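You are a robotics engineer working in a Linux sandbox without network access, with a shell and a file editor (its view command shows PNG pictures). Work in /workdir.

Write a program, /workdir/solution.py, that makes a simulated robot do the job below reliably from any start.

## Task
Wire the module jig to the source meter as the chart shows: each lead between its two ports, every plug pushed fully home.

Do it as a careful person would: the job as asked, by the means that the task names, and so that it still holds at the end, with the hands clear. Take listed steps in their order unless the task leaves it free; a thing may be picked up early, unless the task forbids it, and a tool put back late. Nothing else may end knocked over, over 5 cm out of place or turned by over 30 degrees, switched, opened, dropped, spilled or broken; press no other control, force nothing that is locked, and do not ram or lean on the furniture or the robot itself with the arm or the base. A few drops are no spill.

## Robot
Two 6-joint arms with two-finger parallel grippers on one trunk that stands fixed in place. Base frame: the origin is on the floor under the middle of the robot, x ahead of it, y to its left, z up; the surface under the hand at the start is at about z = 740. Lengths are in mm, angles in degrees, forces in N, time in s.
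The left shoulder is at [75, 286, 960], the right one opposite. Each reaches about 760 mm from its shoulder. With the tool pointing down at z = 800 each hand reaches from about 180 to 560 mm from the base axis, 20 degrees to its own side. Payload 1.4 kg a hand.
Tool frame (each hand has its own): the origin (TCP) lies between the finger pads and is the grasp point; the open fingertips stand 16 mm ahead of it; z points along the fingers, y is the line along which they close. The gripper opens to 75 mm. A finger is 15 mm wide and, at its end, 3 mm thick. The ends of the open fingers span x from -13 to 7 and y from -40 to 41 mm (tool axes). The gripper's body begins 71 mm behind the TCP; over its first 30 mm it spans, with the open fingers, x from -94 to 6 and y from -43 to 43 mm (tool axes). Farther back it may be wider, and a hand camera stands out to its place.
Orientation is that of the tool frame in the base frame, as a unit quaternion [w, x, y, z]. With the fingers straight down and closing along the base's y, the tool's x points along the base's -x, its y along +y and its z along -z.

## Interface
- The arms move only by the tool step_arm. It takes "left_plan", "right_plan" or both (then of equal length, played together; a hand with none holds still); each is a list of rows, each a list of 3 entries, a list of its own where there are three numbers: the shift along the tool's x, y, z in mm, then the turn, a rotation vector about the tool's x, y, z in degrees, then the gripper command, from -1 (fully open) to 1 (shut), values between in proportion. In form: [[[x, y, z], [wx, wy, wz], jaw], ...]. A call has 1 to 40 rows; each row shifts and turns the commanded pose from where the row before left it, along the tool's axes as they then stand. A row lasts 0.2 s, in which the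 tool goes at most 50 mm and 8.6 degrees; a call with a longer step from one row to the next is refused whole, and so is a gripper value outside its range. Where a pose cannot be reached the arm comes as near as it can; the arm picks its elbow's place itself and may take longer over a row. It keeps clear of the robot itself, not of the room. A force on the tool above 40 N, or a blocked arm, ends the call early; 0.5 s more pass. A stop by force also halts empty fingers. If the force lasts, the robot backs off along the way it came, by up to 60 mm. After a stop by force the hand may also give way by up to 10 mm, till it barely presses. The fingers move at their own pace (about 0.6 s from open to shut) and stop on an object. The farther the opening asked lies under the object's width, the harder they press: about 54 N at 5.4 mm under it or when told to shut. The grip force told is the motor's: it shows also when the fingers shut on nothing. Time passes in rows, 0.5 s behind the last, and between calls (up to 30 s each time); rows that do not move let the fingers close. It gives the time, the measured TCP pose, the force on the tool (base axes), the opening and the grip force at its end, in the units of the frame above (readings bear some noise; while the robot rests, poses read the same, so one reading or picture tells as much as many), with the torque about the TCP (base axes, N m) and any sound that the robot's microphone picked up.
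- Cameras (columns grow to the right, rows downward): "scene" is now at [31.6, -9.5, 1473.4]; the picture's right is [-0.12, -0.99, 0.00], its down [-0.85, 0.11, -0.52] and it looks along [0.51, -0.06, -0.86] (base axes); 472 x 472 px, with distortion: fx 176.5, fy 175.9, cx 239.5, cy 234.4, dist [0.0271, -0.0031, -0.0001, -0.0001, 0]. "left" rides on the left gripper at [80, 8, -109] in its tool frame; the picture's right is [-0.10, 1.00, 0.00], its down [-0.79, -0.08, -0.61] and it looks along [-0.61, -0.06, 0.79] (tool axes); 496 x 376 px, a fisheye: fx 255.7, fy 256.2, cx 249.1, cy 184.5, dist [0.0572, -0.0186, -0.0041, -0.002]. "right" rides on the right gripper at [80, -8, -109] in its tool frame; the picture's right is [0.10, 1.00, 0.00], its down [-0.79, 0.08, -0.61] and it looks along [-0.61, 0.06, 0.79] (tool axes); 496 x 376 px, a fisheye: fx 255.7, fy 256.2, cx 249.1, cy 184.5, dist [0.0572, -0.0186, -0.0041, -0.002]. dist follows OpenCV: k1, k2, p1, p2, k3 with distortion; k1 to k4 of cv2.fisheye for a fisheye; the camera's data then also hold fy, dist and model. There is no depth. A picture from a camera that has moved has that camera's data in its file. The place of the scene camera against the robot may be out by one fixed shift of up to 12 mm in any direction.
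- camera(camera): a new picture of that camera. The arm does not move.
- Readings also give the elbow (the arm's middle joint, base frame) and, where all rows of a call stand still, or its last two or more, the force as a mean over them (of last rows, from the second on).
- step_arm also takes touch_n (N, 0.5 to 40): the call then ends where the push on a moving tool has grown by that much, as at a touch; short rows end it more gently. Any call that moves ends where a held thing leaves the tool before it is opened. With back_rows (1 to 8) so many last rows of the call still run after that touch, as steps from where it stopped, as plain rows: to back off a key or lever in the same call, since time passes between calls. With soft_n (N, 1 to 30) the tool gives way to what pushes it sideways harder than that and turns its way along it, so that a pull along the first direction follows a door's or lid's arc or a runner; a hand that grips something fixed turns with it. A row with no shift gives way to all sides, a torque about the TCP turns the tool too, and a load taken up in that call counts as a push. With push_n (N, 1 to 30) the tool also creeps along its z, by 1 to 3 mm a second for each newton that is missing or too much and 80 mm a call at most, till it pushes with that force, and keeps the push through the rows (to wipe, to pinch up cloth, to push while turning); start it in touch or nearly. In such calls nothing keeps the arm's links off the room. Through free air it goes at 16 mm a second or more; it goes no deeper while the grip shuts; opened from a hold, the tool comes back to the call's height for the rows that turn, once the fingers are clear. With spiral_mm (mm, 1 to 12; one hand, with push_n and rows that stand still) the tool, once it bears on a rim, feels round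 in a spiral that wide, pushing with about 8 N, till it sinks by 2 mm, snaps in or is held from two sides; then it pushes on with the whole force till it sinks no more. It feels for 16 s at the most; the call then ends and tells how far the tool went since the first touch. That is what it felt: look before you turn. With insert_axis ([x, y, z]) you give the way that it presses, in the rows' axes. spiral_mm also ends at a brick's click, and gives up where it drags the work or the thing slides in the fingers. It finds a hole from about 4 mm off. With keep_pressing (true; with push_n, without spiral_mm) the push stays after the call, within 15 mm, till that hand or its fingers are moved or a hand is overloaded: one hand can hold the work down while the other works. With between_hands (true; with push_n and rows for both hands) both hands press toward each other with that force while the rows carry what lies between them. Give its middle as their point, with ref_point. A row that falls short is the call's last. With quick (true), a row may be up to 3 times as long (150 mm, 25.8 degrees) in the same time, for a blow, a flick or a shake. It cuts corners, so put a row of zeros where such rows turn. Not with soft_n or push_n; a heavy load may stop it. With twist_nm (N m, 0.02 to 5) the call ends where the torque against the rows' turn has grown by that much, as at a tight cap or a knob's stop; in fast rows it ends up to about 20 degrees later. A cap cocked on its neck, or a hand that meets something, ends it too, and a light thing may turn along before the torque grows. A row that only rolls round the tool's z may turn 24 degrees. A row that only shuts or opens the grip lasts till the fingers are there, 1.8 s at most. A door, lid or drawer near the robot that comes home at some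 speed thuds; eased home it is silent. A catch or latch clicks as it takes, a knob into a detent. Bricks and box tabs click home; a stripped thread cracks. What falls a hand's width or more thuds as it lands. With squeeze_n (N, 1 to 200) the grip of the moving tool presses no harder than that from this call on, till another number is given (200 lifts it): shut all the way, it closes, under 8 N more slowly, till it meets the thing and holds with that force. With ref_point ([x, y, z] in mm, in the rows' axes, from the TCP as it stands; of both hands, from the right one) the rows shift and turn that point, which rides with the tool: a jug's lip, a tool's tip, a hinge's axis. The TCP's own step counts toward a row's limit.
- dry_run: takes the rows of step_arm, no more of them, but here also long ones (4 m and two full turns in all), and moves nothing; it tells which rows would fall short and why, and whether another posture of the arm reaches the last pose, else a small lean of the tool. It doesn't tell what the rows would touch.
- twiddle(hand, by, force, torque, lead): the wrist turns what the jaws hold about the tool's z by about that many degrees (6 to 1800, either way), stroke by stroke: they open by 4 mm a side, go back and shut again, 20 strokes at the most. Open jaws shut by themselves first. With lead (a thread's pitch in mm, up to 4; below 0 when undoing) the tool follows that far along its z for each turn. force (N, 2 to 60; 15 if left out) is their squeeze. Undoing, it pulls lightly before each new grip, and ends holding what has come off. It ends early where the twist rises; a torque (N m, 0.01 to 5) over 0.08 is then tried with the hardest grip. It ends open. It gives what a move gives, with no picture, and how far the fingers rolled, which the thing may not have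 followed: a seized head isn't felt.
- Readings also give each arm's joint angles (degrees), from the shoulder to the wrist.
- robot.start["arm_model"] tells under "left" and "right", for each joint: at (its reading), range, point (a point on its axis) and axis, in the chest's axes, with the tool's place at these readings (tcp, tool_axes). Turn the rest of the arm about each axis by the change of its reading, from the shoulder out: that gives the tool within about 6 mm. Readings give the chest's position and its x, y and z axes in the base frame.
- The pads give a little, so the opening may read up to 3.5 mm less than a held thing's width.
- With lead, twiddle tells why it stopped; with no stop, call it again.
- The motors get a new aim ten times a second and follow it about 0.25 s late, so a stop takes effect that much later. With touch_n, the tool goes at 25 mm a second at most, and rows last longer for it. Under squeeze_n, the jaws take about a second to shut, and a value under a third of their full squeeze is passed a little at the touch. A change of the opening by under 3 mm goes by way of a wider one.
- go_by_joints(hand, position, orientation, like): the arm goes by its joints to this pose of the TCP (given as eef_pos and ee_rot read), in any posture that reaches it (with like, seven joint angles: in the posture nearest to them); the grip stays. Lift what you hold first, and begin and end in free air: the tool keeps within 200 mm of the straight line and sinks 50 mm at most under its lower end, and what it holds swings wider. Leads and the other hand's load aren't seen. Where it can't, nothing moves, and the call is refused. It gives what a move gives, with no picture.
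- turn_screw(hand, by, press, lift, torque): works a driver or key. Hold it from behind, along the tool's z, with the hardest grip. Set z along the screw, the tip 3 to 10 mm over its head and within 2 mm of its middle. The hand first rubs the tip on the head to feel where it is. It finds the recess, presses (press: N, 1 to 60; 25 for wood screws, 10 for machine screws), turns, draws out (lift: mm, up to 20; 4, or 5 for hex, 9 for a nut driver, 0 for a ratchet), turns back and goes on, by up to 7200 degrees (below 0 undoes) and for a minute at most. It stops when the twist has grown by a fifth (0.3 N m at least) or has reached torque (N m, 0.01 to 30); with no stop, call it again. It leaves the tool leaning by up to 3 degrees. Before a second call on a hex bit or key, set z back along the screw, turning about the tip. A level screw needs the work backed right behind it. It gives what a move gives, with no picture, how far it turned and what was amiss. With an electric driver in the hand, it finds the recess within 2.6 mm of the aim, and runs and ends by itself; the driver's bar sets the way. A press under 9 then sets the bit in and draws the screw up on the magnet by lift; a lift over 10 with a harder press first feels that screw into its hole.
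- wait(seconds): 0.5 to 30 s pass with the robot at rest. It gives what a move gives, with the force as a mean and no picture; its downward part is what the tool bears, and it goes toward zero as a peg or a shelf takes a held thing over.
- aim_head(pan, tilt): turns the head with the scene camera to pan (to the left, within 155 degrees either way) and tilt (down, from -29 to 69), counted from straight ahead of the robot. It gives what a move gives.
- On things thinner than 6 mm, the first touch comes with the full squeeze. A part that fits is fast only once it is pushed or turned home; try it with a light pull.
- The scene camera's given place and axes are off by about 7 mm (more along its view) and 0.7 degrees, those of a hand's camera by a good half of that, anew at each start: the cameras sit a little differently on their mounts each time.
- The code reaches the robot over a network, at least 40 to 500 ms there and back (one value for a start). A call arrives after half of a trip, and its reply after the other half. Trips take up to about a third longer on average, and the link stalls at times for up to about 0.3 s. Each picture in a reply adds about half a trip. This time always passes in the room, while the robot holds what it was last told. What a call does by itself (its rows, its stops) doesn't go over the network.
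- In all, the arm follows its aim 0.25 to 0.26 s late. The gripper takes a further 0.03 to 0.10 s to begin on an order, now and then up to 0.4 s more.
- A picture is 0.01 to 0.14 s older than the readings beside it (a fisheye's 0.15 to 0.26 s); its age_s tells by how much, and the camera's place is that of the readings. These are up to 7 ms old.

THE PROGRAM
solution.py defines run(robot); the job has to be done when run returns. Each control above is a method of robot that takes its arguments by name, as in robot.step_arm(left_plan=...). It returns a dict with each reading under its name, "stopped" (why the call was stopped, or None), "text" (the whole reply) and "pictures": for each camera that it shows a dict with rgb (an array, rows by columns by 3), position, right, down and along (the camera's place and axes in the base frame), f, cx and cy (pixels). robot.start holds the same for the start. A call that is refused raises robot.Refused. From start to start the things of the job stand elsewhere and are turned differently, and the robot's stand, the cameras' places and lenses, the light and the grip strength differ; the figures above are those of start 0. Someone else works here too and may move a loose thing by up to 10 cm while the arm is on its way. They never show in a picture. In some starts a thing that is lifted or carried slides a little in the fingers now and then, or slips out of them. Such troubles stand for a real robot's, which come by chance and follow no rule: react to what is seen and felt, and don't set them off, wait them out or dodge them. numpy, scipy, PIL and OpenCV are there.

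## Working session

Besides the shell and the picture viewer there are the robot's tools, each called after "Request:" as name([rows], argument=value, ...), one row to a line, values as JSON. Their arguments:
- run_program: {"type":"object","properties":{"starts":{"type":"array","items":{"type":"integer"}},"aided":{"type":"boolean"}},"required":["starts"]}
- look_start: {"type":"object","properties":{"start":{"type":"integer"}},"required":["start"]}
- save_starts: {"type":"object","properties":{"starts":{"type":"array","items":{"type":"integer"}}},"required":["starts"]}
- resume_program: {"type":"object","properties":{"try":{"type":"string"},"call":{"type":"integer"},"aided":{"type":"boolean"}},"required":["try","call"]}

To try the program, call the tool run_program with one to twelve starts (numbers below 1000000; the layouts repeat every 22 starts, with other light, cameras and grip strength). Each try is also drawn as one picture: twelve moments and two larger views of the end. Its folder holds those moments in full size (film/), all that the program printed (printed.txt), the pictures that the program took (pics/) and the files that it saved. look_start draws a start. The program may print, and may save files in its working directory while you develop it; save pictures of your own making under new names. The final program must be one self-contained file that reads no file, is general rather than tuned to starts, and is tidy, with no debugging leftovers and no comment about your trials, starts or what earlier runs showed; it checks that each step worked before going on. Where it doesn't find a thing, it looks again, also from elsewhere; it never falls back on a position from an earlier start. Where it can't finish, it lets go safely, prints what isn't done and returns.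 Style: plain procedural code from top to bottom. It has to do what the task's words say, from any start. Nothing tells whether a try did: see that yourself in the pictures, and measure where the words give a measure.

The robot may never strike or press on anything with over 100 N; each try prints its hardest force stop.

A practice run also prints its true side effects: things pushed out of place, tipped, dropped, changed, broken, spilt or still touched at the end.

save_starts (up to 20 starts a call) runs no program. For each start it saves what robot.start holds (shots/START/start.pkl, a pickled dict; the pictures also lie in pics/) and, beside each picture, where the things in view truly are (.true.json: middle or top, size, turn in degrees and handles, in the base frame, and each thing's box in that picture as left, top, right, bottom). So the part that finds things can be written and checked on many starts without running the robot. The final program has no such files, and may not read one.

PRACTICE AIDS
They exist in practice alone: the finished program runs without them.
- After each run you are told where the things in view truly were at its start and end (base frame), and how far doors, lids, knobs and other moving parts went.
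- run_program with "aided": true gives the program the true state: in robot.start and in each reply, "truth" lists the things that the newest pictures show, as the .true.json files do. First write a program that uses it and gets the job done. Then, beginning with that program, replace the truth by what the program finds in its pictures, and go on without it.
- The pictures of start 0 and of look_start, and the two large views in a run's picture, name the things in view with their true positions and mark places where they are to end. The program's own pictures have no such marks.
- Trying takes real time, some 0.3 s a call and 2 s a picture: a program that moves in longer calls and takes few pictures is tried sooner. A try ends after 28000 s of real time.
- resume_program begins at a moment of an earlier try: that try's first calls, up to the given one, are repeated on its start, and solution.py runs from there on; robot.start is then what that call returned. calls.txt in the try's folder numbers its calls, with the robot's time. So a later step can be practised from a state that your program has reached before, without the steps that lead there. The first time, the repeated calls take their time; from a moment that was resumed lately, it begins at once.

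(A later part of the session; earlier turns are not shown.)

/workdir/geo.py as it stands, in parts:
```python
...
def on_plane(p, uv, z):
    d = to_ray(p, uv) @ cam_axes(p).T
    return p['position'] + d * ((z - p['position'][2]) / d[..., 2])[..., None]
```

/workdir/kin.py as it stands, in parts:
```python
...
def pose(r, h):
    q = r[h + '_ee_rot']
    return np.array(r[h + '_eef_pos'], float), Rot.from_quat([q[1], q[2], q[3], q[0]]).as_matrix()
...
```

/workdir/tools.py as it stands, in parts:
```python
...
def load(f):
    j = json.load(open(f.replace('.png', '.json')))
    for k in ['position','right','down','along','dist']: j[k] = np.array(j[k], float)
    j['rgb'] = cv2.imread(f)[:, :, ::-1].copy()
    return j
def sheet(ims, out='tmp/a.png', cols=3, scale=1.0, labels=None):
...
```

View /workdir/tmp/a.png

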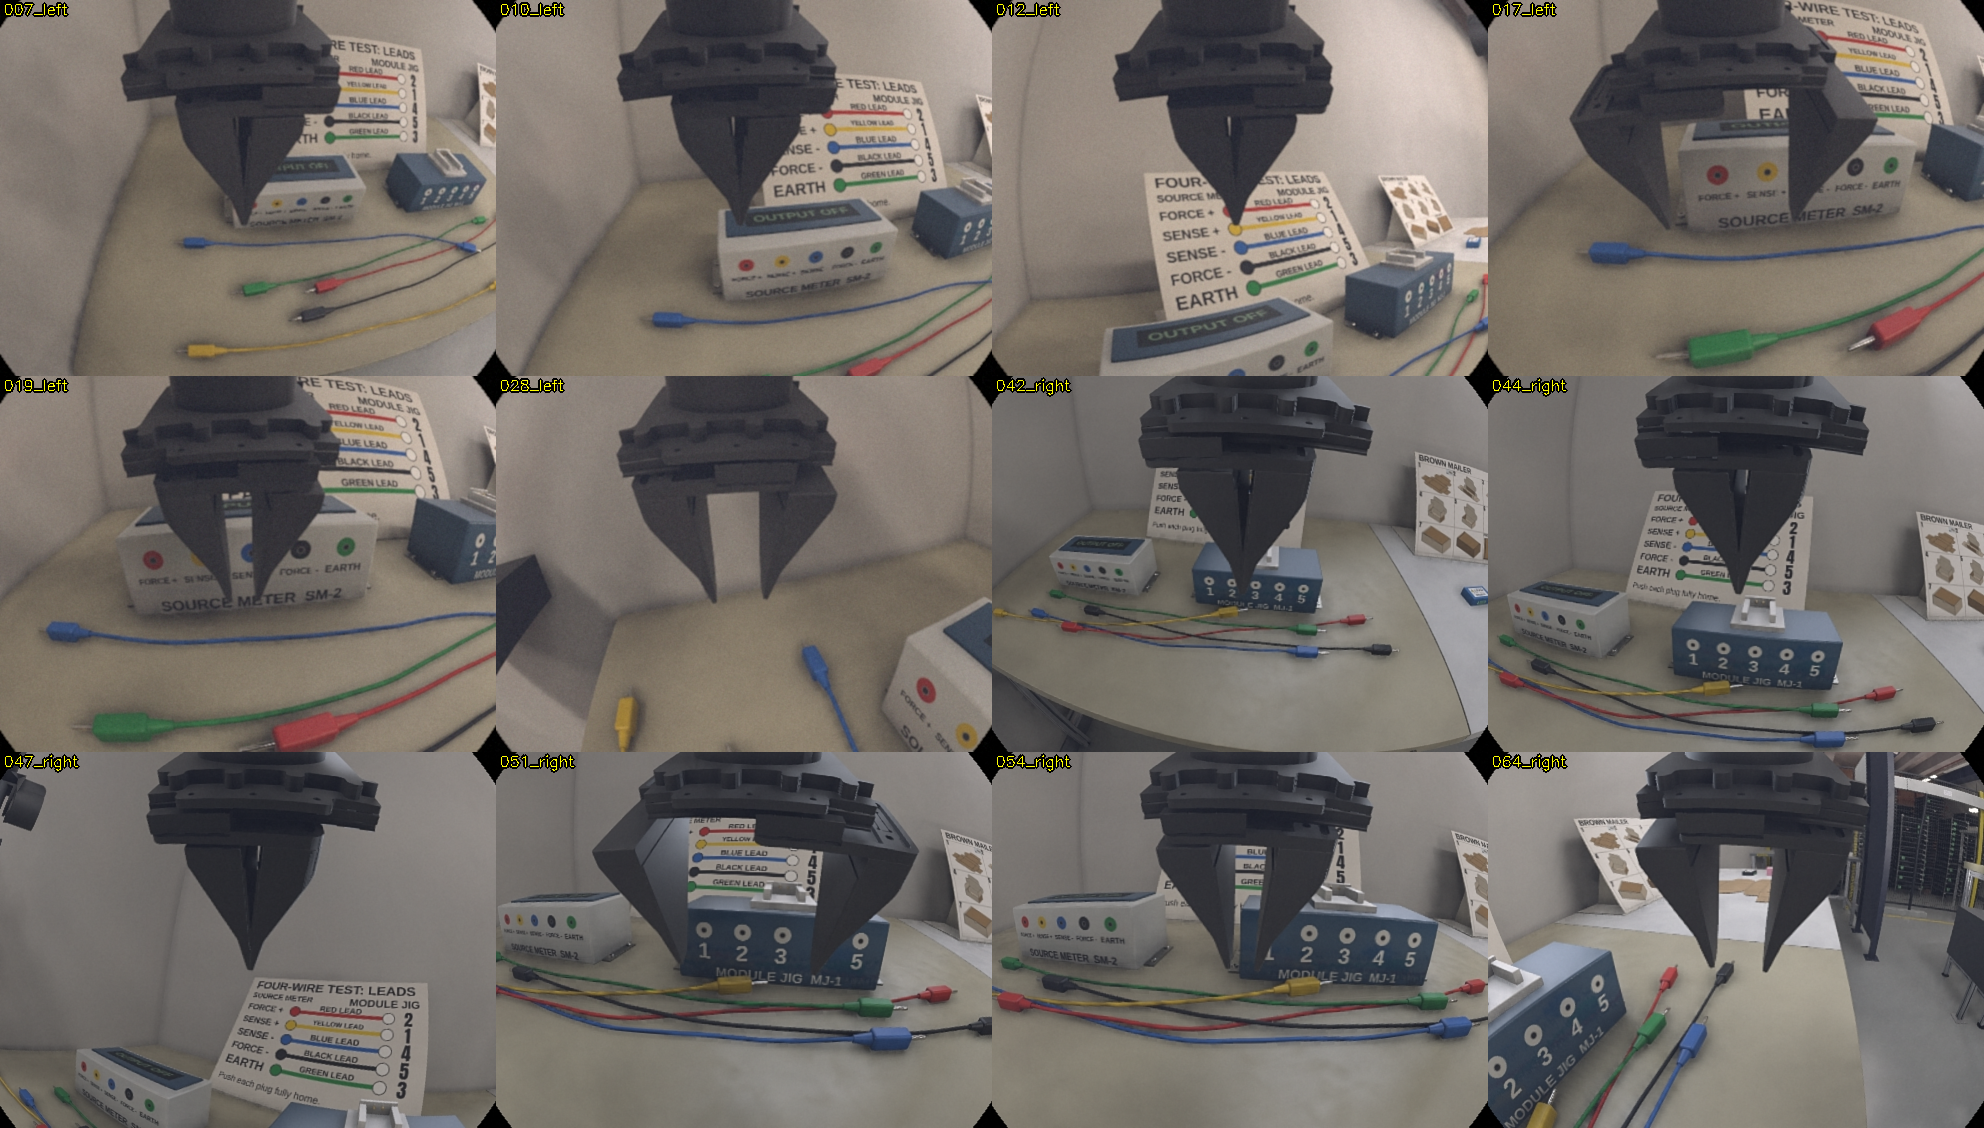

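```bash
cd /workdir && ls && cat geo.py kin.py dev.py tools.py
```

```text
__pycache__
an1.py
an2.py
dev.py
geo.py
kin.py
pics
runs
shots
show.sh
solution.py
start0
tmp
tools.py
import numpy as np, cv2
def cam_axes(p): return np.array([p['right'], p['down'], p['along']], float).T
def to_pixel(p, v):
    v = np.asarray(v, float); d = p['dist']
    r = np.hypot(v[..., 0], v[..., 1]) + 1e-12
    if p['model'] == 'fisheye':
        t = np.arctan2(r, v[..., 2]); t2 = t * t
        s = t * (1 + t2 * (d[0] + t2 * (d[1] + t2 * (d[2] + t2 * d[3])))) / r
    else:
        t2 = (r / v[..., 2]) ** 2
        s = (1 + t2 * (d[0] + t2 * (d[1] + t2 * d[4]))) / v[..., 2]
    return np.stack([p['cx'] + p['f'] * s * v[..., 0], p['cy'] + p['fy'] * s * v[..., 1]], -1)
def to_ray(p, uv):
    uv = np.asarray(uv, float); d = p['dist']
    x = (uv[..., 0] - p['cx']) / p['f']; y = (uv[..., 1] - p['cy']) / p['fy']
    rd = np.hypot(x, y) + 1e-12; t = rd.copy()
    for _ in range(12):
        t2 = t * t
        t = rd / (1 + t2 * (d[0] + t2 * (d[1] + t2 * ((d[2] + t2 * d[3]) if p['model'] == 'fisheye' else d[4]))))
    if p['model'] != 'fisheye': t = np.arctan(t)
    return np.stack([x / rd * np.sin(t), y / rd * np.sin(t), np.cos(t)], -1)
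def project(p, X): return to_pixel(p, (np.asarray(X, float) - p['position']) @ cam_axes(p))
def on_plane(p, uv, z):
    d = to_ray(p, uv) @ cam_axes(p).T
    return p['position'] + d * ((z - p['position'][2]) / d[..., 2])[..., None]
import numpy as np
from scipy.spatial.transform import Rotation as Rot
JOINTS = [0, 1, 3, 4, 5, 6]
DOWN = np.diag([-1., 1, -1])
def rot(v):
    return Rot.from_rotvec(v).as_matrix()
def rotvec(R):
    return Rot.from_matrix(R).as_rotvec()
def ori(yaw, pitch=0, roll=0):
    return Rot.from_euler('ZYX', [yaw, -pitch, roll], degrees=True).as_matrix() @ DOWN
def pose(r, h):
    q = r[h + '_ee_rot']
    return np.array(r[h + '_eef_pos'], float), Rot.from_quat([q[1], q[2], q[3], q[0]]).as_matrix()
def make_model(start, h):
    m = start['arm_model'][h]; c = np.array(start['chest position']); A = np.array(start['chest axes']).T
    ax = np.array(m['axis'])[JOINTS] @ A.T
    return dict(at=np.radians(m['at'])[JOINTS], lim=np.radians(m['range'])[JOINTS], pt=np.array(m['point'])[JOINTS] @ A.T + c,
                ax=ax / np.linalg.norm(ax, axis=1)[:, None], p=A @ m['tcp'] + c, R=Rot.from_matrix(A @ np.array(m['tool_axes']).T).as_matrix())
def fk(m, q):
    R = np.eye(3); t = np.zeros(3); ax = []; pt = []
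    Rs = rot(m['ax'] * (q - m['at'])[:, None])
    for a, c, Ri in zip(m['ax'], m['pt'], Rs):
        ax.append(R @ a); pt.append(R @ c + t)
        t = t + R @ (c - Ri @ c); R = R @ Ri
    p = R @ m['p'] + t; ax = np.array(ax)
    return p, R @ m['R'], np.vstack([np.cross(ax, p - np.array(pt)).T, ax.T])
def ik(m, p, R, q, clip=False):
    q = np.array(q, float); W = np.array([1, 1, 1, 200, 200, 200.])
    for _ in range(60):
        p0, R0, J = fk(m, q)
        e = np.r_[p - p0, rotvec(R @ R0.T)] * W
        if np.linalg.norm(e) < .003: break
        J = J * W[:, None]
        dq = np.linalg.solve(J.T @ J + 4 * np.eye(6), J.T @ e)
        q += dq * min(1, .3 / np.abs(dq).max())
        if clip: q = np.clip(q, *m['lim'].T)
    return q
def joints(m, r, h):
    q = np.radians(r[h + '_joint angles'])[JOINTS]
    p, R = pose(r, h)
    p0, R0, J = fk(m, q)
    W = np.array([1, 1, 1, 80, 80, 80.])
    A = J * W[:, None]
    return q + np.linalg.solve(A.T @ A + 200 ** 2 * np.eye(6), A.T @ (W * np.r_[p - p0, rotvec(R @ R0.T)]))
import numpy as np, time, pickle, os
from kin import *
from geo import *
np.set_printoptions(precision=1,suppress=True,linewidth=200)
H=['left','right']
S={}
BAND=np.radians([.42,1.15,.9,.9,.9,1.1]); BIAS=np.radians([0,-.18,.08,0,0,0])
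def rows(p0, R0, p1, R1, jaw, v=30, w=7, hold=0):
    rv = Rot.from_matrix(R0.T @ R1).as_rotvec(degrees=True)
    n = int(max(1, np.ceil(np.linalg.norm(p1 - p0) / v), np.ceil(np.linalg.norm(rv) / w)))
    out = []; R = R0
    for i in range(n):
        out.append([(R.T @ (p1 - p0) / n).tolist(), (rv / n).tolist(), jaw])
        R = R @ Rot.from_rotvec(rv / n, degrees=True).as_matrix()
    return out + [[[0,0,0],[0,0,0],jaw]] * hold
def init(robot):
    r=robot.start
    S.update(robot=robot,r=r,M={h:make_model(r,h) for h in H},cmd={h:pose(r,h) for h in H},jaw={h:-1 for h in H},log=[])
def step(h,plan,**kw):
    S['r']=r=S['robot'].step_arm(**{h+'_plan':plan},**kw)
    if r['stopped'] and 'measured one' in r['stopped']: S['cmd'][h]=pose(r,h)
    S['log'].append((h,plan,kw,dict(S['cmd']),r))
    return r
def mv(h,p,R,width=None,v=30,hold=0,comp=True,**kw):
    p=np.array(p,float); m=S['M'][h]
    if width is not None: S['jaw'][h]=1-width/37.5
    q0=joints(m,S['r'],h); q=ik(m,p,R,q0)
    pc,Rc=fk(m,q+BIAS+BAND*np.sign(q-q0))[:2] if comp else (p,R)
    plan=rows(*S['cmd'][h],pc,Rc,S['jaw'][h],v=v,hold=hold)
    S['cmd'][h]=(pc,Rc)
    r=step(h,plan,**kw)
    p1,R1=pose(r,h)
    print(h,p,'err',p1-p,np.degrees(rotvec(R1@R.T)),'F',r[h+'_force'],r[h+'_width'],r[h+'_finger_force'],r['stopped'])
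def grip(h,width,**kw):
    S['jaw'][h]=1-width/37.5
    r=step(h,[[[0,0,0],[0,0,0],S['jaw'][h]]]*2,**kw)
    print('grip',width,r[h+'_width'],r[h+'_finger_force'],r['stopped'])
def pic(h):
    r=S['robot'].camera(camera=h)
    S['log'].append(('pic',h,r,S['r']))
    return r['pictures'][h]
def done():
    pickle.dump((S['robot'].start,S['log']),open('log.pkl','wb'))
def short(r,h):
    o='left' if h=='right' else 'right'
    print('   '+' | '.join(l for l in r['text'].split('\n') if not l.startswith((o+'_','chest','head',h+'_elbow','truth',h+' joints allow','time',h+'_ee_rot',h+'_finger',h+'_mean'))).replace(h+'_',''))
def tr(h):
    pic(h); print('   TRUE',[(t['centre'],t['tilt'],t['foot_top_z']) for t in S['log'][-1][2]['truth'] if 'plug' in t['name'] and t['centre'][2]>755 and (t['centre'][1]>-50)==(h=='left')])
KP=np.array([80,80,80,10,10,10.])*1000
def press(h,p,R,F,v=8,w=7,hold=0,**kw):
    m=S['M'][h]; q0=joints(m,S['r'],h); q=ik(m,p,R,q0); J=fk(m,q)[2]
    d=np.linalg.solve(J,np.r_[F,0,0,0])
    pc,Rc=fk(m,q+BIAS+BAND*np.sign(d)*[0,1,1,0,0,0]+J[:3].T@F/KP)[:2]
    plan=rows(*S['cmd'][h],pc,Rc,S['jaw'][h],v=v,w=w,hold=hold)
    if 'push_n' in kw: kw['insert_axis']=(S['cmd'][h][1].T@[1,0,0]).tolist()
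    S['cmd'][h]=(pc,Rc)
    r=step(h,plan,**kw); p1,R1=pose(r,h)
    print('press',F[0],kw,len(plan),'cmd off',np.linalg.norm(pc-p1).round(),np.degrees(np.linalg.norm(rotvec(R1@Rc.T))).round(1),np.degrees(ik(m,pc,Rc,q)-joints(m,r,h)),'err',p1-p,np.degrees(rotvec(R1@R.T))); short(r,h)
import cv2, numpy as np, json, glob, sys, os
def load(f):
    j = json.load(open(f.replace('.png', '.json')))
    for k in ['position','right','down','along','dist']: j[k] = np.array(j[k], float)
    j['rgb'] = cv2.imread(f)[:, :, ::-1].copy()
    return j
def sheet(ims, out='tmp/a.png', cols=3, scale=1.0, labels=None):
    L = []
    for i, im in enumerate(ims):
        lab = labels[i] if labels else ''
        if isinstance(im, str):
            lab = lab or os.path.basename(im)[:-4]
            a = cv2.imread(im)
            if 'scene' not in im and 'film' not in im: a = a[::-1, ::-1]
        else: a = im[:, :, ::-1] if im.ndim == 3 else cv2.cvtColor(im, cv2.COLOR_GRAY2BGR)
        a = cv2.resize(np.ascontiguousarray(a), None, fx=scale, fy=scale, interpolation=cv2.INTER_CUBIC)
        cv2.putText(a, str(lab), (3, 14), 0, .5, (0, 0, 0), 3); cv2.putText(a, str(lab), (3, 14), 0, .5, (0, 255, 255), 1)
        L.append(a)
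    h = max(a.shape[0] for a in L); w = max(a.shape[1] for a in L)
    rows = (len(L) + cols - 1) // cols
    S = np.zeros((rows * h, min(cols,len(L)) * w, 3), np.uint8)
    for i, a in enumerate(L): S[i // cols * h:i // cols * h + a.shape[0], i % cols * w:i % cols * w + a.shape[1]] = a
    cv2.imwrite(out, S)
if __name__ == '__main__':
    sheet(sys.argv[3:], cols=int(sys.argv[1]), scale=float(sys.argv[2]))
```

```bash
cd /workdir && cat solution.py && ls runs && ls shots/0 shots/0/pics && cat shots/0/pics/*scene.true.json | head -c 3000
```

```text
import sys; sys.path.insert(0,'/workdir')
from dev import *
def run(robot):
    init(robot)
    mv('left',[270,280,990],ori(0,10)); mv('right',[270,-300,990],ori(0,10)); pic('scene')
    for h,s in zip(H,(1,-1)):
        for p,yaw,pit,w in [((320,200,980),0,15,75),((320,200,980),0,15,0),((400,180,930),0,35,0),((440,100,960),-20,60,0),((400,170,860),0,30,75),((430,170,815),0,30,75),((430,100,815),0,30,14),((430,250,815),0,30,14),((350,170,815),0,30,14),
                            ((400,250,860),40,30,28),((400,250,860),80,30,28),((400,290,800),90,30,28),((330,220,800),80,30,28),((400,150,800),70,30,28)]:
            mv(h,[p[0],s*p[1],p[2]],ori(s*yaw,pit),w,hold=3); pic(h)
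        mv(h,[270,s*280,990],ori(0,10))
    done(); print(' '*2500)
002_start1
003_start0
004_start0
004_start1
005_start0
006_start0
007_start0
008_start0
009_start0
010_start0
011_start0
011_start1
011_start10
011_start13
011_start19
011_start3
shots/0:
pics
start.pkl

shots/0/pics:
000_left.json
000_left.png
000_left.true.json
000_right.json
000_right.png
000_right.true.json
000_scene.json
000_scene.png
000_scene.true.json
{"time_s": 0.0, "things": [{"name": "red lead", "centre": [473.0, -157.0, 743.0], "corners": [[450.0, -385.0, 747.0], [495.0, 71.0, 747.0], [495.0, 71.0, 747.0], [450.0, -385.0, 747.0]], "top_z": 747.0, "box": [214, 228, 306, 232]}, {"name": "red plug", "centre": [498.0, 102.0, 747.0], "size": [14.0, 14.0, 66.0], "yaw": -99.0, "tilt": 90, "foot_top_z": [740.0, 754.0]}, {"name": "red plug", "centre": [447.0, -416.0, 747.0], "size": [14.0, 14.0, 66.0], "yaw": 83.0, "tilt": 90, "foot_top_z": [740.0, 754.0], "box": [305, 227, 320, 230]}, {"name": "yellow lead", "centre": [356.0, 18.0, 743.0], "corners": [[327.0, -204.0, 747.0], [359.0, 242.0, 747.0], [359.0, 242.0, 747.0], [327.0, -204.0, 747.0]], "top_z": 747.0, "box": [177, 251, 276, 261]}, {"name": "yellow plug", "centre": [359.0, 273.0, 747.0], "size": [14.0, 14.0, 66.0], "yaw": -89.0, "tilt": 90, "foot_top_z": [740.0, 754.0], "box": [161, 259, 177, 263]}, {"name": "yellow plug", "centre": [332.0, -235.0, 747.0], "size": [14.0, 14.0, 66.0], "yaw": 120.0, "tilt": 90, "foot_top_z": [740.0, 754.0], "box": [276, 252, 289, 257]}, {"name": "blue lead", "centre": [471.0, -37.0, 743.0], "corners": [[445.0, -264.0, 747.0], [500.0, 191.0, 747.0], [500.0, 191.0, 747.0], [445.0, -264.0, 747.0]], "top_z": 747.0, "box": [213, 232, 283, 234]}, {"name": "blue plug", "centre": [504.0, 221.0, 747.0], "size": [14.0, 14.0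, 66.0], "yaw": -118.0, "tilt": 90, "foot_top_z": [740.0, 754.0]}, {"name": "blue plug", "centre": [441.0, -295.0, 747.0], "size": [14.0, 14.0, 66.0], "yaw": 83.0, "tilt": 90, "foot_top_z": [740.0, 754.0]}, {"name": "black lead", "centre": [342.0, -78.0, 743.0], "corners": [[360.0, -298.0, 747.0], [360.0, -298.0, 747.0], [322.0, 144.0, 747.0], [322.0, 144.0, 747.0]], "top_z": 747.0, "box": [199, 246, 294, 266]}, {"name": "black plug", "centre": [324.0, 175.0, 747.0], "size": [14.0, 14.0, 66.0], "yaw": -108.0, "tilt": 90, "foot_top_z": [740.0, 754.0], "box": [184, 265, 199, 268]}, {"name": "black plug", "centre": [353.0, -328.0, 747.0], "size": [14.0, 14.0, 66.0], "yaw": 44.0, "tilt": 90, "foot_top_z": [740.0, 754.0], "box": [294, 245, 309, 250]}, {"name": "green lead", "centre": [507.0, 55.0, 743.0], "corners": [[497.0, -174.0, 747.0], [516.0, 284.0, 747.0], [516.0, 284.0, 747.0], [497.0, -174.0, 747.0]], "top_z": 747.0, "box": [170, 226, 257, 232]}, {"name": "green plug", "centre": [518.0, 315.0, 747.0], "size": [14.0, 14.0, 66.0], "yaw": -84.0, "tilt": 90, "foot_top_z": [740.0, 754.0], "box": [155, 230, 170, 234]}, {"name": "green plug", "centre": [496.0, -205.0, 747.0], "size": [14.0, 14.0, 66.0], "yaw": 88.0, "tilt": 90, "foot_top_z": [740.0, 754.0], "box": [264, 223, 275, 227]}]}
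```

```bash
cd /workdir && ls runs/011_start19/pics | head -70 && python tools.py 3 1 $(ls runs/011_start3/pics/*left.png | sed -n 2,13p)
```

```text
000_left.json
000_left.png
000_right.json
000_right.png
000_scene.json
000_scene.png
003_scene.json
003_scene.png
005_left.json
005_left.png
007_left.json
007_left.png
010_left.json
010_left.png
012_left.json
012_left.png
014_left.json
014_left.png
017_left.json
017_left.png
019_left.json
019_left.png
022_left.json
022_left.png
024_left.json
024_left.png
026_left.json
026_left.png
029_left.json
029_left.png
031_left.json
031_left.png
033_left.json
033_left.png
036_left.json
036_left.png
040_right.json
040_right.png
042_right.json
042_right.png
044_right.json
044_right.png
047_right.json
047_right.png
049_right.json
049_right.png
051_right.json
051_right.png
054_right.json
054_right.png
056_right.json
056_right.png
058_right.json
058_right.png
061_right.json
061_right.png
064_right.json
064_right.png
066_right.json
066_right.png
068_right.json
068_right.png
071_right.json
071_right.png
```

View /workdir/tmp/a.png

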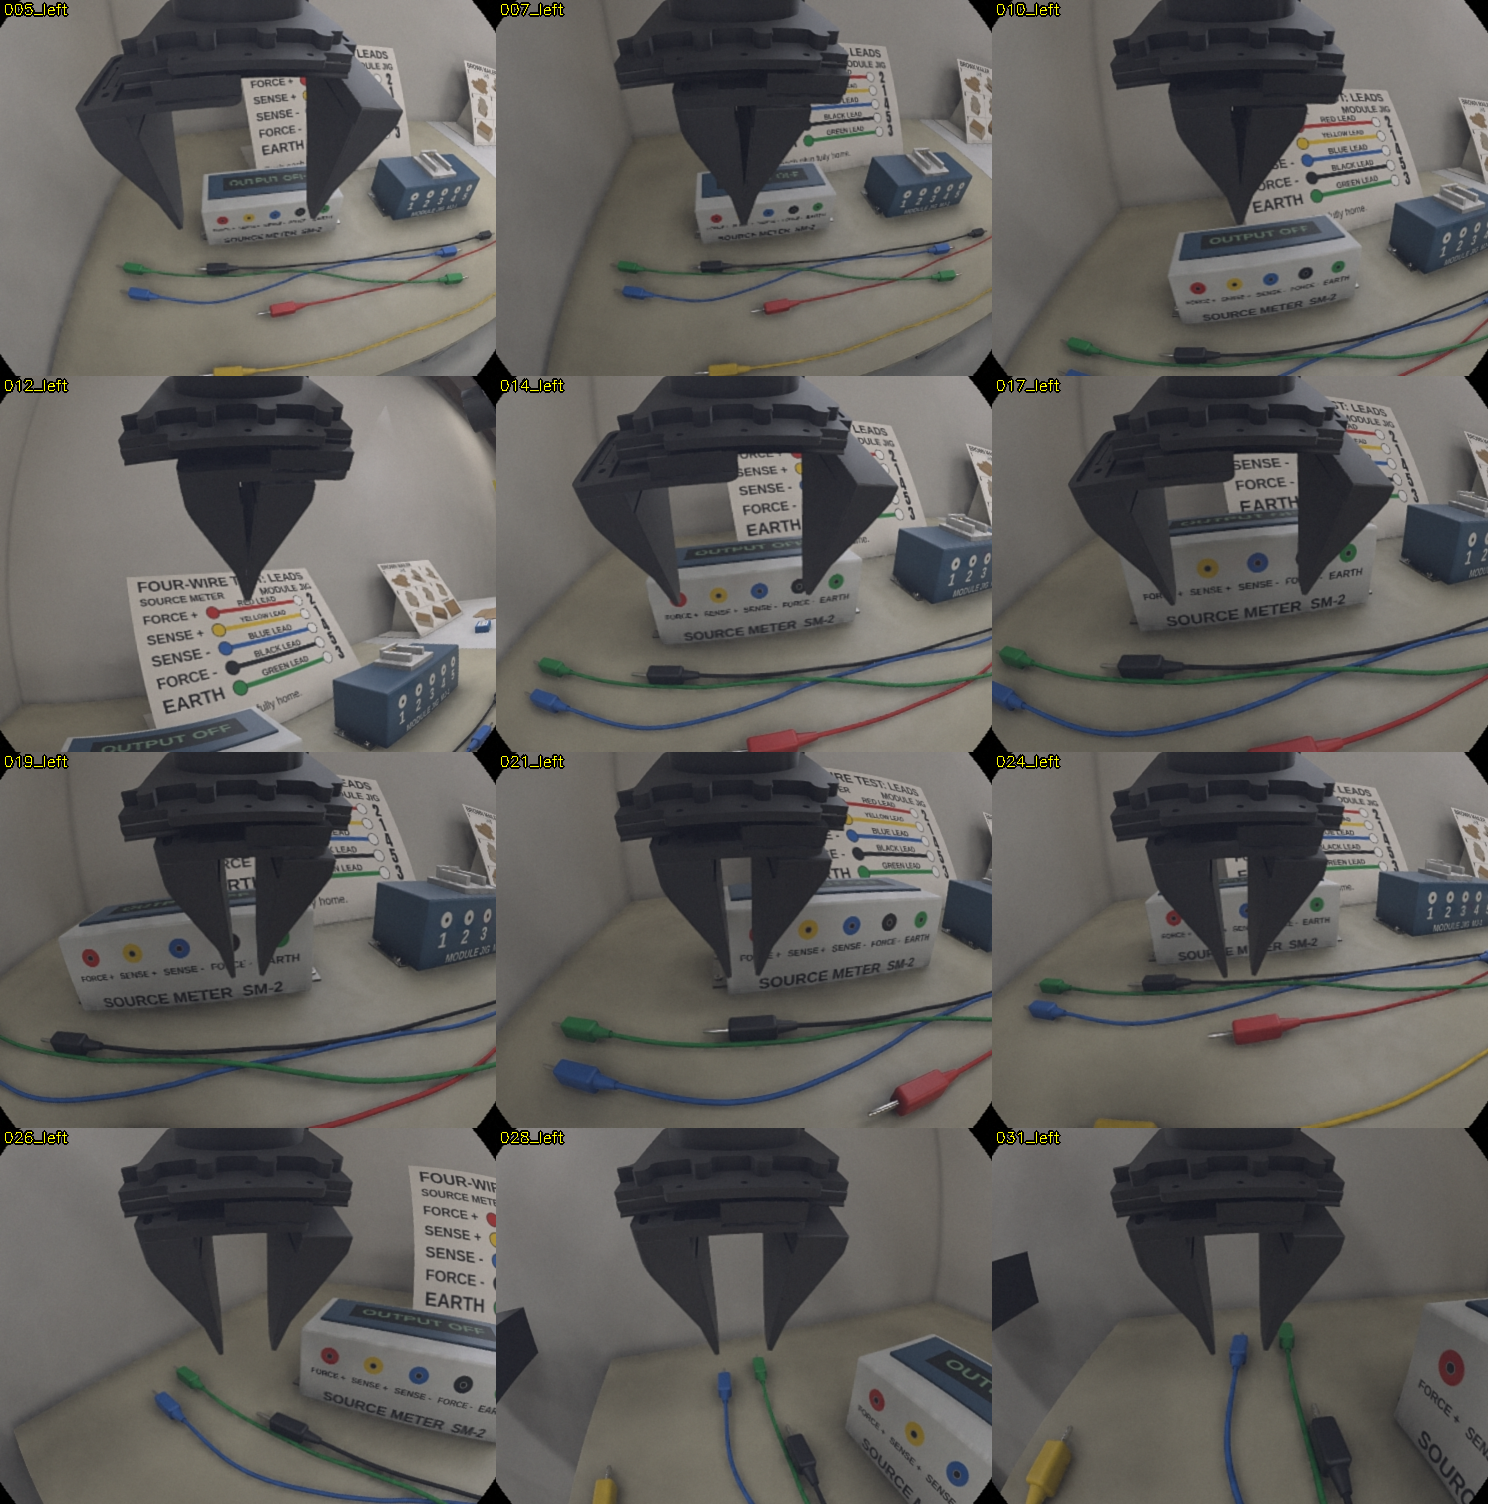

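View /workdir/start0/pics/000_scene.png

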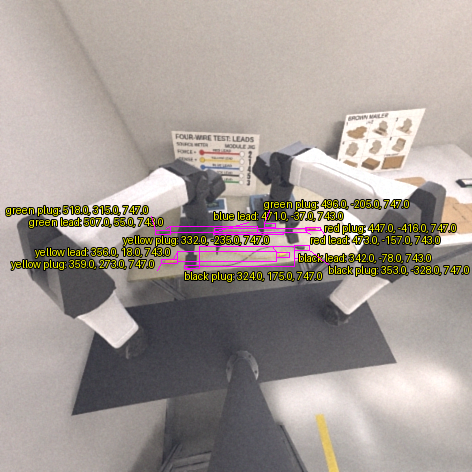

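```bash
cd /workdir && ls runs/007_start0/pics runs/009_start0/pics runs/010_start0/pics | grep png | tr '\n' ' '; python tools.py 2 1.6 runs/007_start0/pics/094_right.png $(ls runs/010_start0/pics/*left.png | tail -3)
```

```text
088_scene.png 092_right.png 094_right.png 095_left.png 103_right.png 105_right.png 107_right.png 110_right.png 112_right.png 114_right.png 117_right.png 119_right.png 124_left.png 126_left.png 128_left.png 131_left.png 133_left.png 135_left.png 137_left.png 140_left.png 088_scene.png 094_right.png 096_right.png 098_right.png 102_right.png 105_right.png 108_right.png 110_right.png 112_right.png 115_right.png 117_right.png 119_right.png 122_right.png 124_right.png 127_right.png 129_right.png 131_right.png 133_right.png 137_right.png 140_right.png 143_right.png 145_right.png 151_left.png 153_left.png 155_left.png 159_left.png 162_left.png 165_left.png 167_left.png 169_left.png 171_left.png 174_left.png 176_left.png 178_left.png 180_left.png 182_left.png 184_left.png 187_left.png 189_left.png 192_left.png 195_left.png 198_left.png 200_left.png 088_scene.png 094_right.png 096_right.png 100_right.png 103_right.png 110_right.png 113_right.png 118_right.png 123_right.png 127_right.png 132_right.png 137_right.png ls: cannot access 'runs/010_start0/pics/*left.png': No such file or directory
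```

View /workdir/tmp/a.png

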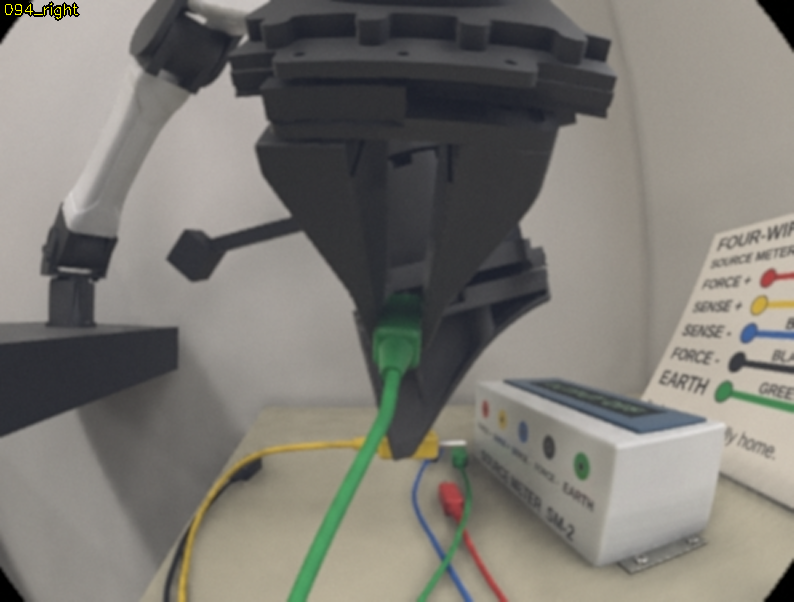

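```bash
cd /workdir && cat > ds.py <<'E'
import pickle, numpy as np
from kin import *
def dataset(s):
    start,log=pickle.load(open(f'runs/011_start{s}/log.pkl','rb'))
    out={'left':[],'right':[],'scene':[]}
    for e in log:
        if e[0]=='pic':
            p=e[2]['pictures'][e[1]]
            for k in ['position','right','down','along','dist']: p[k]=np.array(p[k],float)
            p['truth']=e[2]['truth']; p['reply']=e[3]
            out[e[1]].append(p)
    return start,out
STARTS=[0,1,3,10,13,19]
E
python - <<'E'
from ds import *
from tools import sheet
ims=[]
for s in STARTS:
    st,d=dataset(s)
    ims+=[d['left'][1]['rgb'][::-1,::-1],d['right'][1]['rgb'][::-1,::-1]]
    for h in ['left','right']:
        p=d[h][1]; P,R=pose(p['reply'],h)
        print(s,h,(R.T@(p['position']-P)).round(1),(R.T@p['along']).round(3),(R.T@p['right']).round(3),p['f'],p['fy'],p['cx'],p['cy'],p['dist'],p['rgb'].shape)
print(p.keys())
sheet(ims,cols=3)
E
```

```text
0 left [  79.9    7.8 -109.3] [-0.61  -0.058  0.79 ] [-0.096  0.995 -0.002] 255.7 256.2 249.1 184.5 [ 0.0572 -0.0186 -0.0041 -0.002 ] (376, 496, 3)
0 right [  79.2   -8.2 -108.7] [-0.61   0.061  0.79 ] [ 0.099  0.995 -0.001] 255.7 256.2 249.1 184.5 [ 0.0572 -0.0186 -0.0041 -0.002 ] (376, 496, 3)
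1 left [  79.9    7.7 -109.2] [-0.61  -0.059  0.79 ] [-0.097  0.995  0.   ] 255.7 256.2 249.1 184.5 [ 0.0572 -0.0186 -0.0041 -0.002 ] (376, 496, 3)
1 right [  80.    -8.8 -108.6] [-0.61   0.059  0.79 ] [ 0.096  0.995 -0.001] 255.7 256.2 249.1 184.5 [ 0.0572 -0.0186 -0.0041 -0.002 ] (376, 496, 3)
3 left [  80.1    8.  -109.2] [-0.608 -0.058  0.792] [-0.095  0.995 -0.001] 255.7 256.2 249.1 184.5 [ 0.0572 -0.0186 -0.0041 -0.002 ] (376, 496, 3)
3 right [  80.3   -6.8 -108.9] [-0.609  0.061  0.79 ] [ 0.098  0.995 -0.001] 255.7 256.2 249.1 184.5 [ 0.0572 -0.0186 -0.0041 -0.002 ] (376, 496, 3)
10 left [  79.9    8.2 -109.2] [-0.61  -0.057  0.791] [-0.095  0.995 -0.001] 255.7 256.2 249.1 184.5 [ 0.0572 -0.0186 -0.0041 -0.002 ] (376, 496, 3)
10 right [  79.3   -8.2 -108.7] [-0.61   0.063  0.79 ] [ 0.1    0.995 -0.002] 255.7 256.2 249.1 184.5 [ 0.0572 -0.0186 -0.0041 -0.002 ] (376, 496, 3)
13 left [  80.1    8.1 -109.2] [-0.609 -0.061  0.791] [-0.099  0.995  0.001] 255.7 256.2 249.1 184.5 [ 0.0572 -0.0186 -0.0041 -0.002 ] (376, 496, 3)
13 right [  79.3   -7.5 -108.7] [-0.609  0.06   0.791] [ 0.097  0.995 -0.001] 255.7 256.2 249.1 184.5 [ 0.0572 -0.0186 -0.0041 -0.002 ] (376, 496, 3)
19 left [  80.4    7.8 -109.2] [-0.609 -0.058  0.791] [-0.097  0.995 -0.002] 255.7 256.2 249.1 184.5 [ 0.0572 -0.0186 -0.0041 -0.002 ] (376, 496, 3)
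19 right [  80.3   -6.6 -109. ] [-0.608  0.06   0.791] [ 0.098  0.995 -0.001] 255.7 256.2 249.1 184.5 [ 0.0572 -0.0186 -0.0041 -0.002 ] (376, 496, 3)
dict_keys(['position', 'right', 'down', 'along', 'f', 'cx', 'cy', 'fy', 'dist', 'model', 'age_s', 'rgb', 'truth', 'reply'])
```

View /workdir/tmp/a.png

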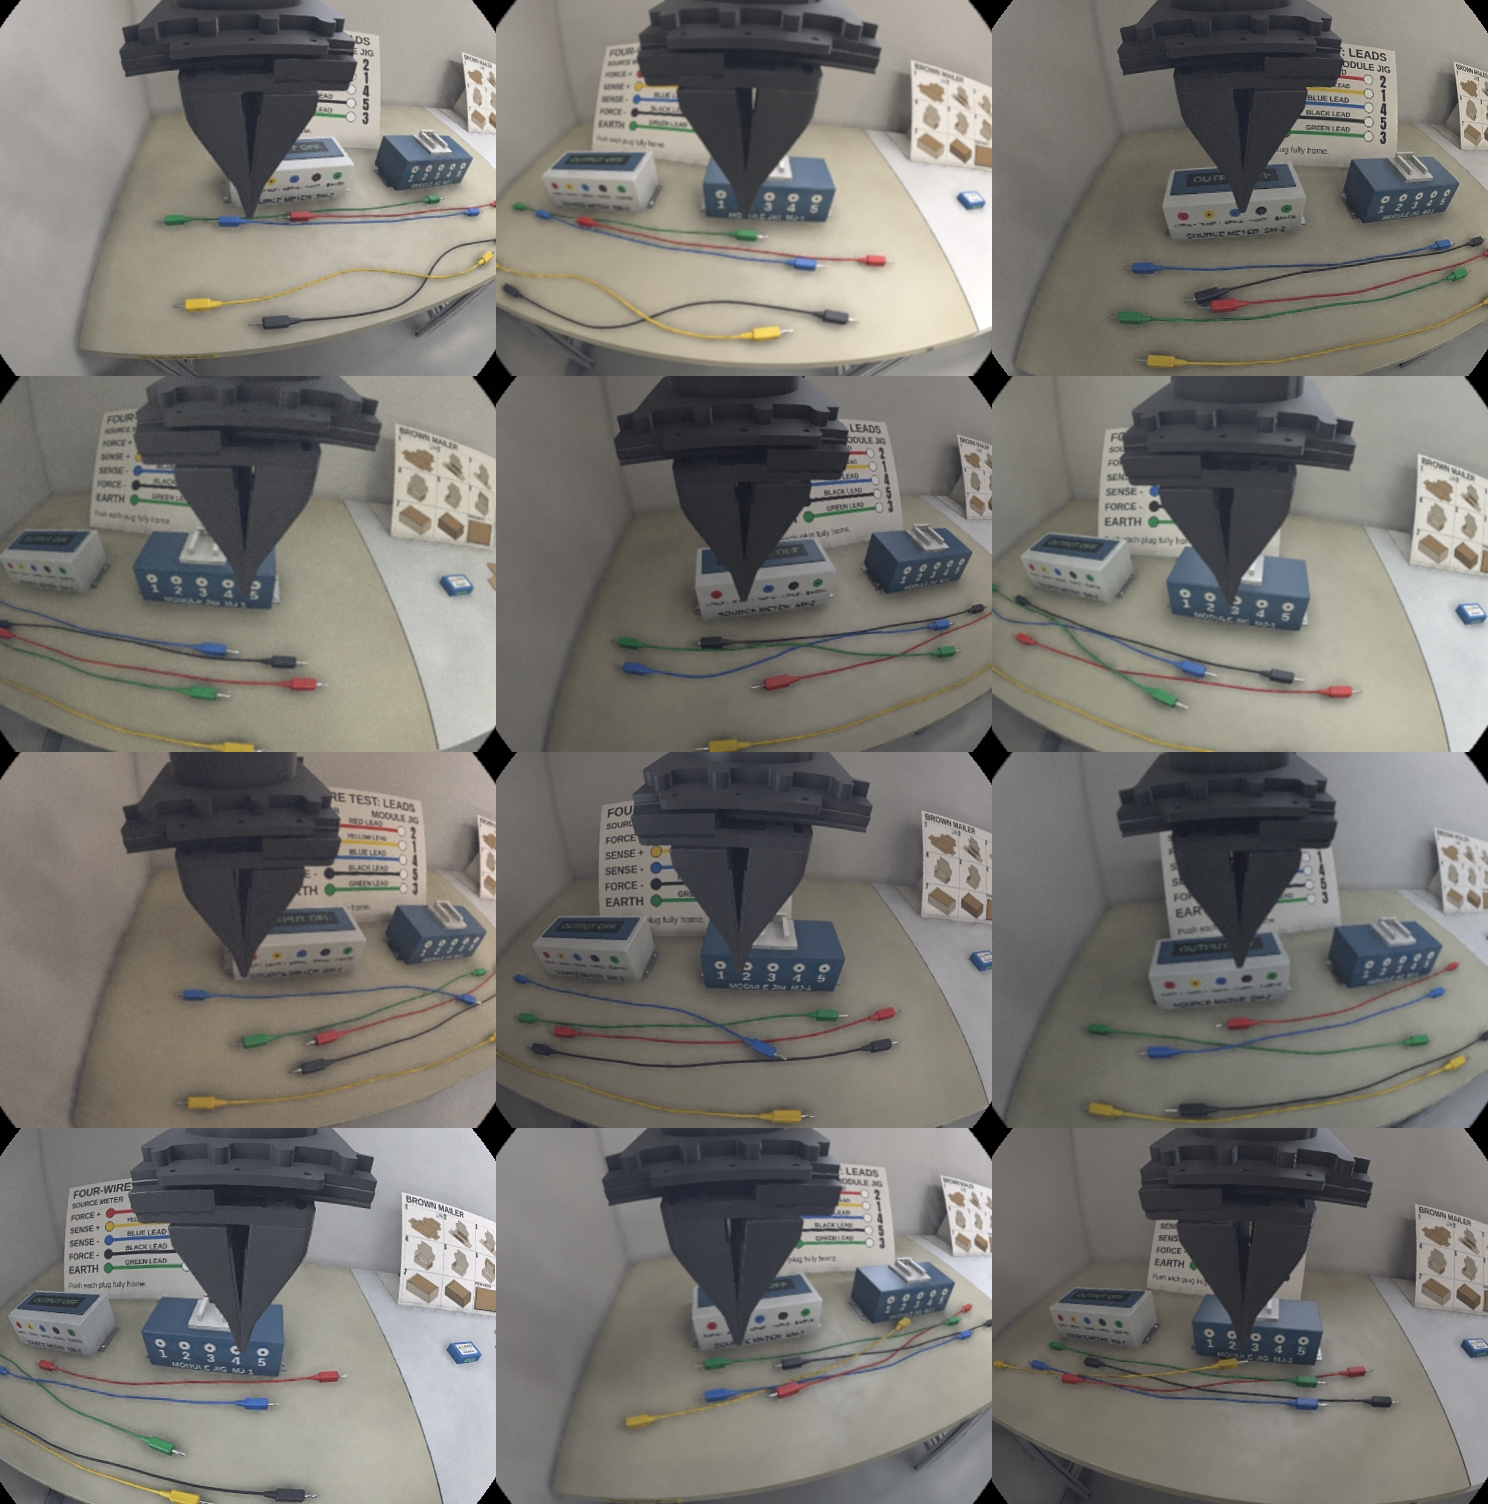

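```bash
cd /workdir && python - <<'E'
from ds import *
from geo import *
from tools import sheet
import cv2
ims=[]
for s in STARTS:
    st,d=dataset(s)
    for h in ['left','right']:
        img=np.full((330,330,3),255,np.uint8)
        for k in (1,11,12):
            p=d[h][k]; rgb=cv2.GaussianBlur(p['rgb'].astype(np.float32),(0,0),.8)
            uv=np.stack(np.meshgrid(np.arange(496),np.arange(376)),-1)
            X=on_plane(p,uv,740); m=(X[...,0]>300)&(X[...,0]<470)&(abs(X[...,1])<380)&(uv[...,1]<140)&(np.hypot(uv[...,0]-248,uv[...,1]-188)<260)
            L=np.log(rgb+4); t=np.median(L[m],0); L=L[m]-t
            if k==1: print(s,h,np.exp(t).round())
            a=L[:,0]-L[:,1]; b=(L[:,0]+L[:,1])/2-L[:,2]
            i=np.clip(165-b*100,0,329).astype(int); j=np.clip(165+a*100,0,329).astype(int)
            img[i,j]=np.clip(np.exp(L)*[150,147,125],0,255)
        img[165,::4]=0; img[::4,165]=0; img[65,::8]=0; img[265,::8]=0; img[::8,65]=0; img[::8,265]=0
        ims.append(img)
sheet(ims,cols=4)
ims=[]
for s in STARTS[:3]:
    st,d=dataset(s)
    for h in ['left','right']:
        for k in (3,10): ims.append(d[h][k]['rgb'][::-1,::-1][150:250,190:310])
sheet(ims,out='tmp/b.png',cols=4,scale=3)
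E
```

```text
0 left [168. 162. 144.]
0 right [185. 176. 156.]
1 left [123. 119. 105.]
1 right [138. 134. 118.]
3 left [113. 109.  99.]
3 right [157. 155. 139.]
10 left [137. 125. 108.]
10 right [111. 106.  97.]
13 left [120. 120. 113.]
13 right [158. 158. 148.]
19 left [149. 146. 136.]
19 right [126. 122. 112.]
```

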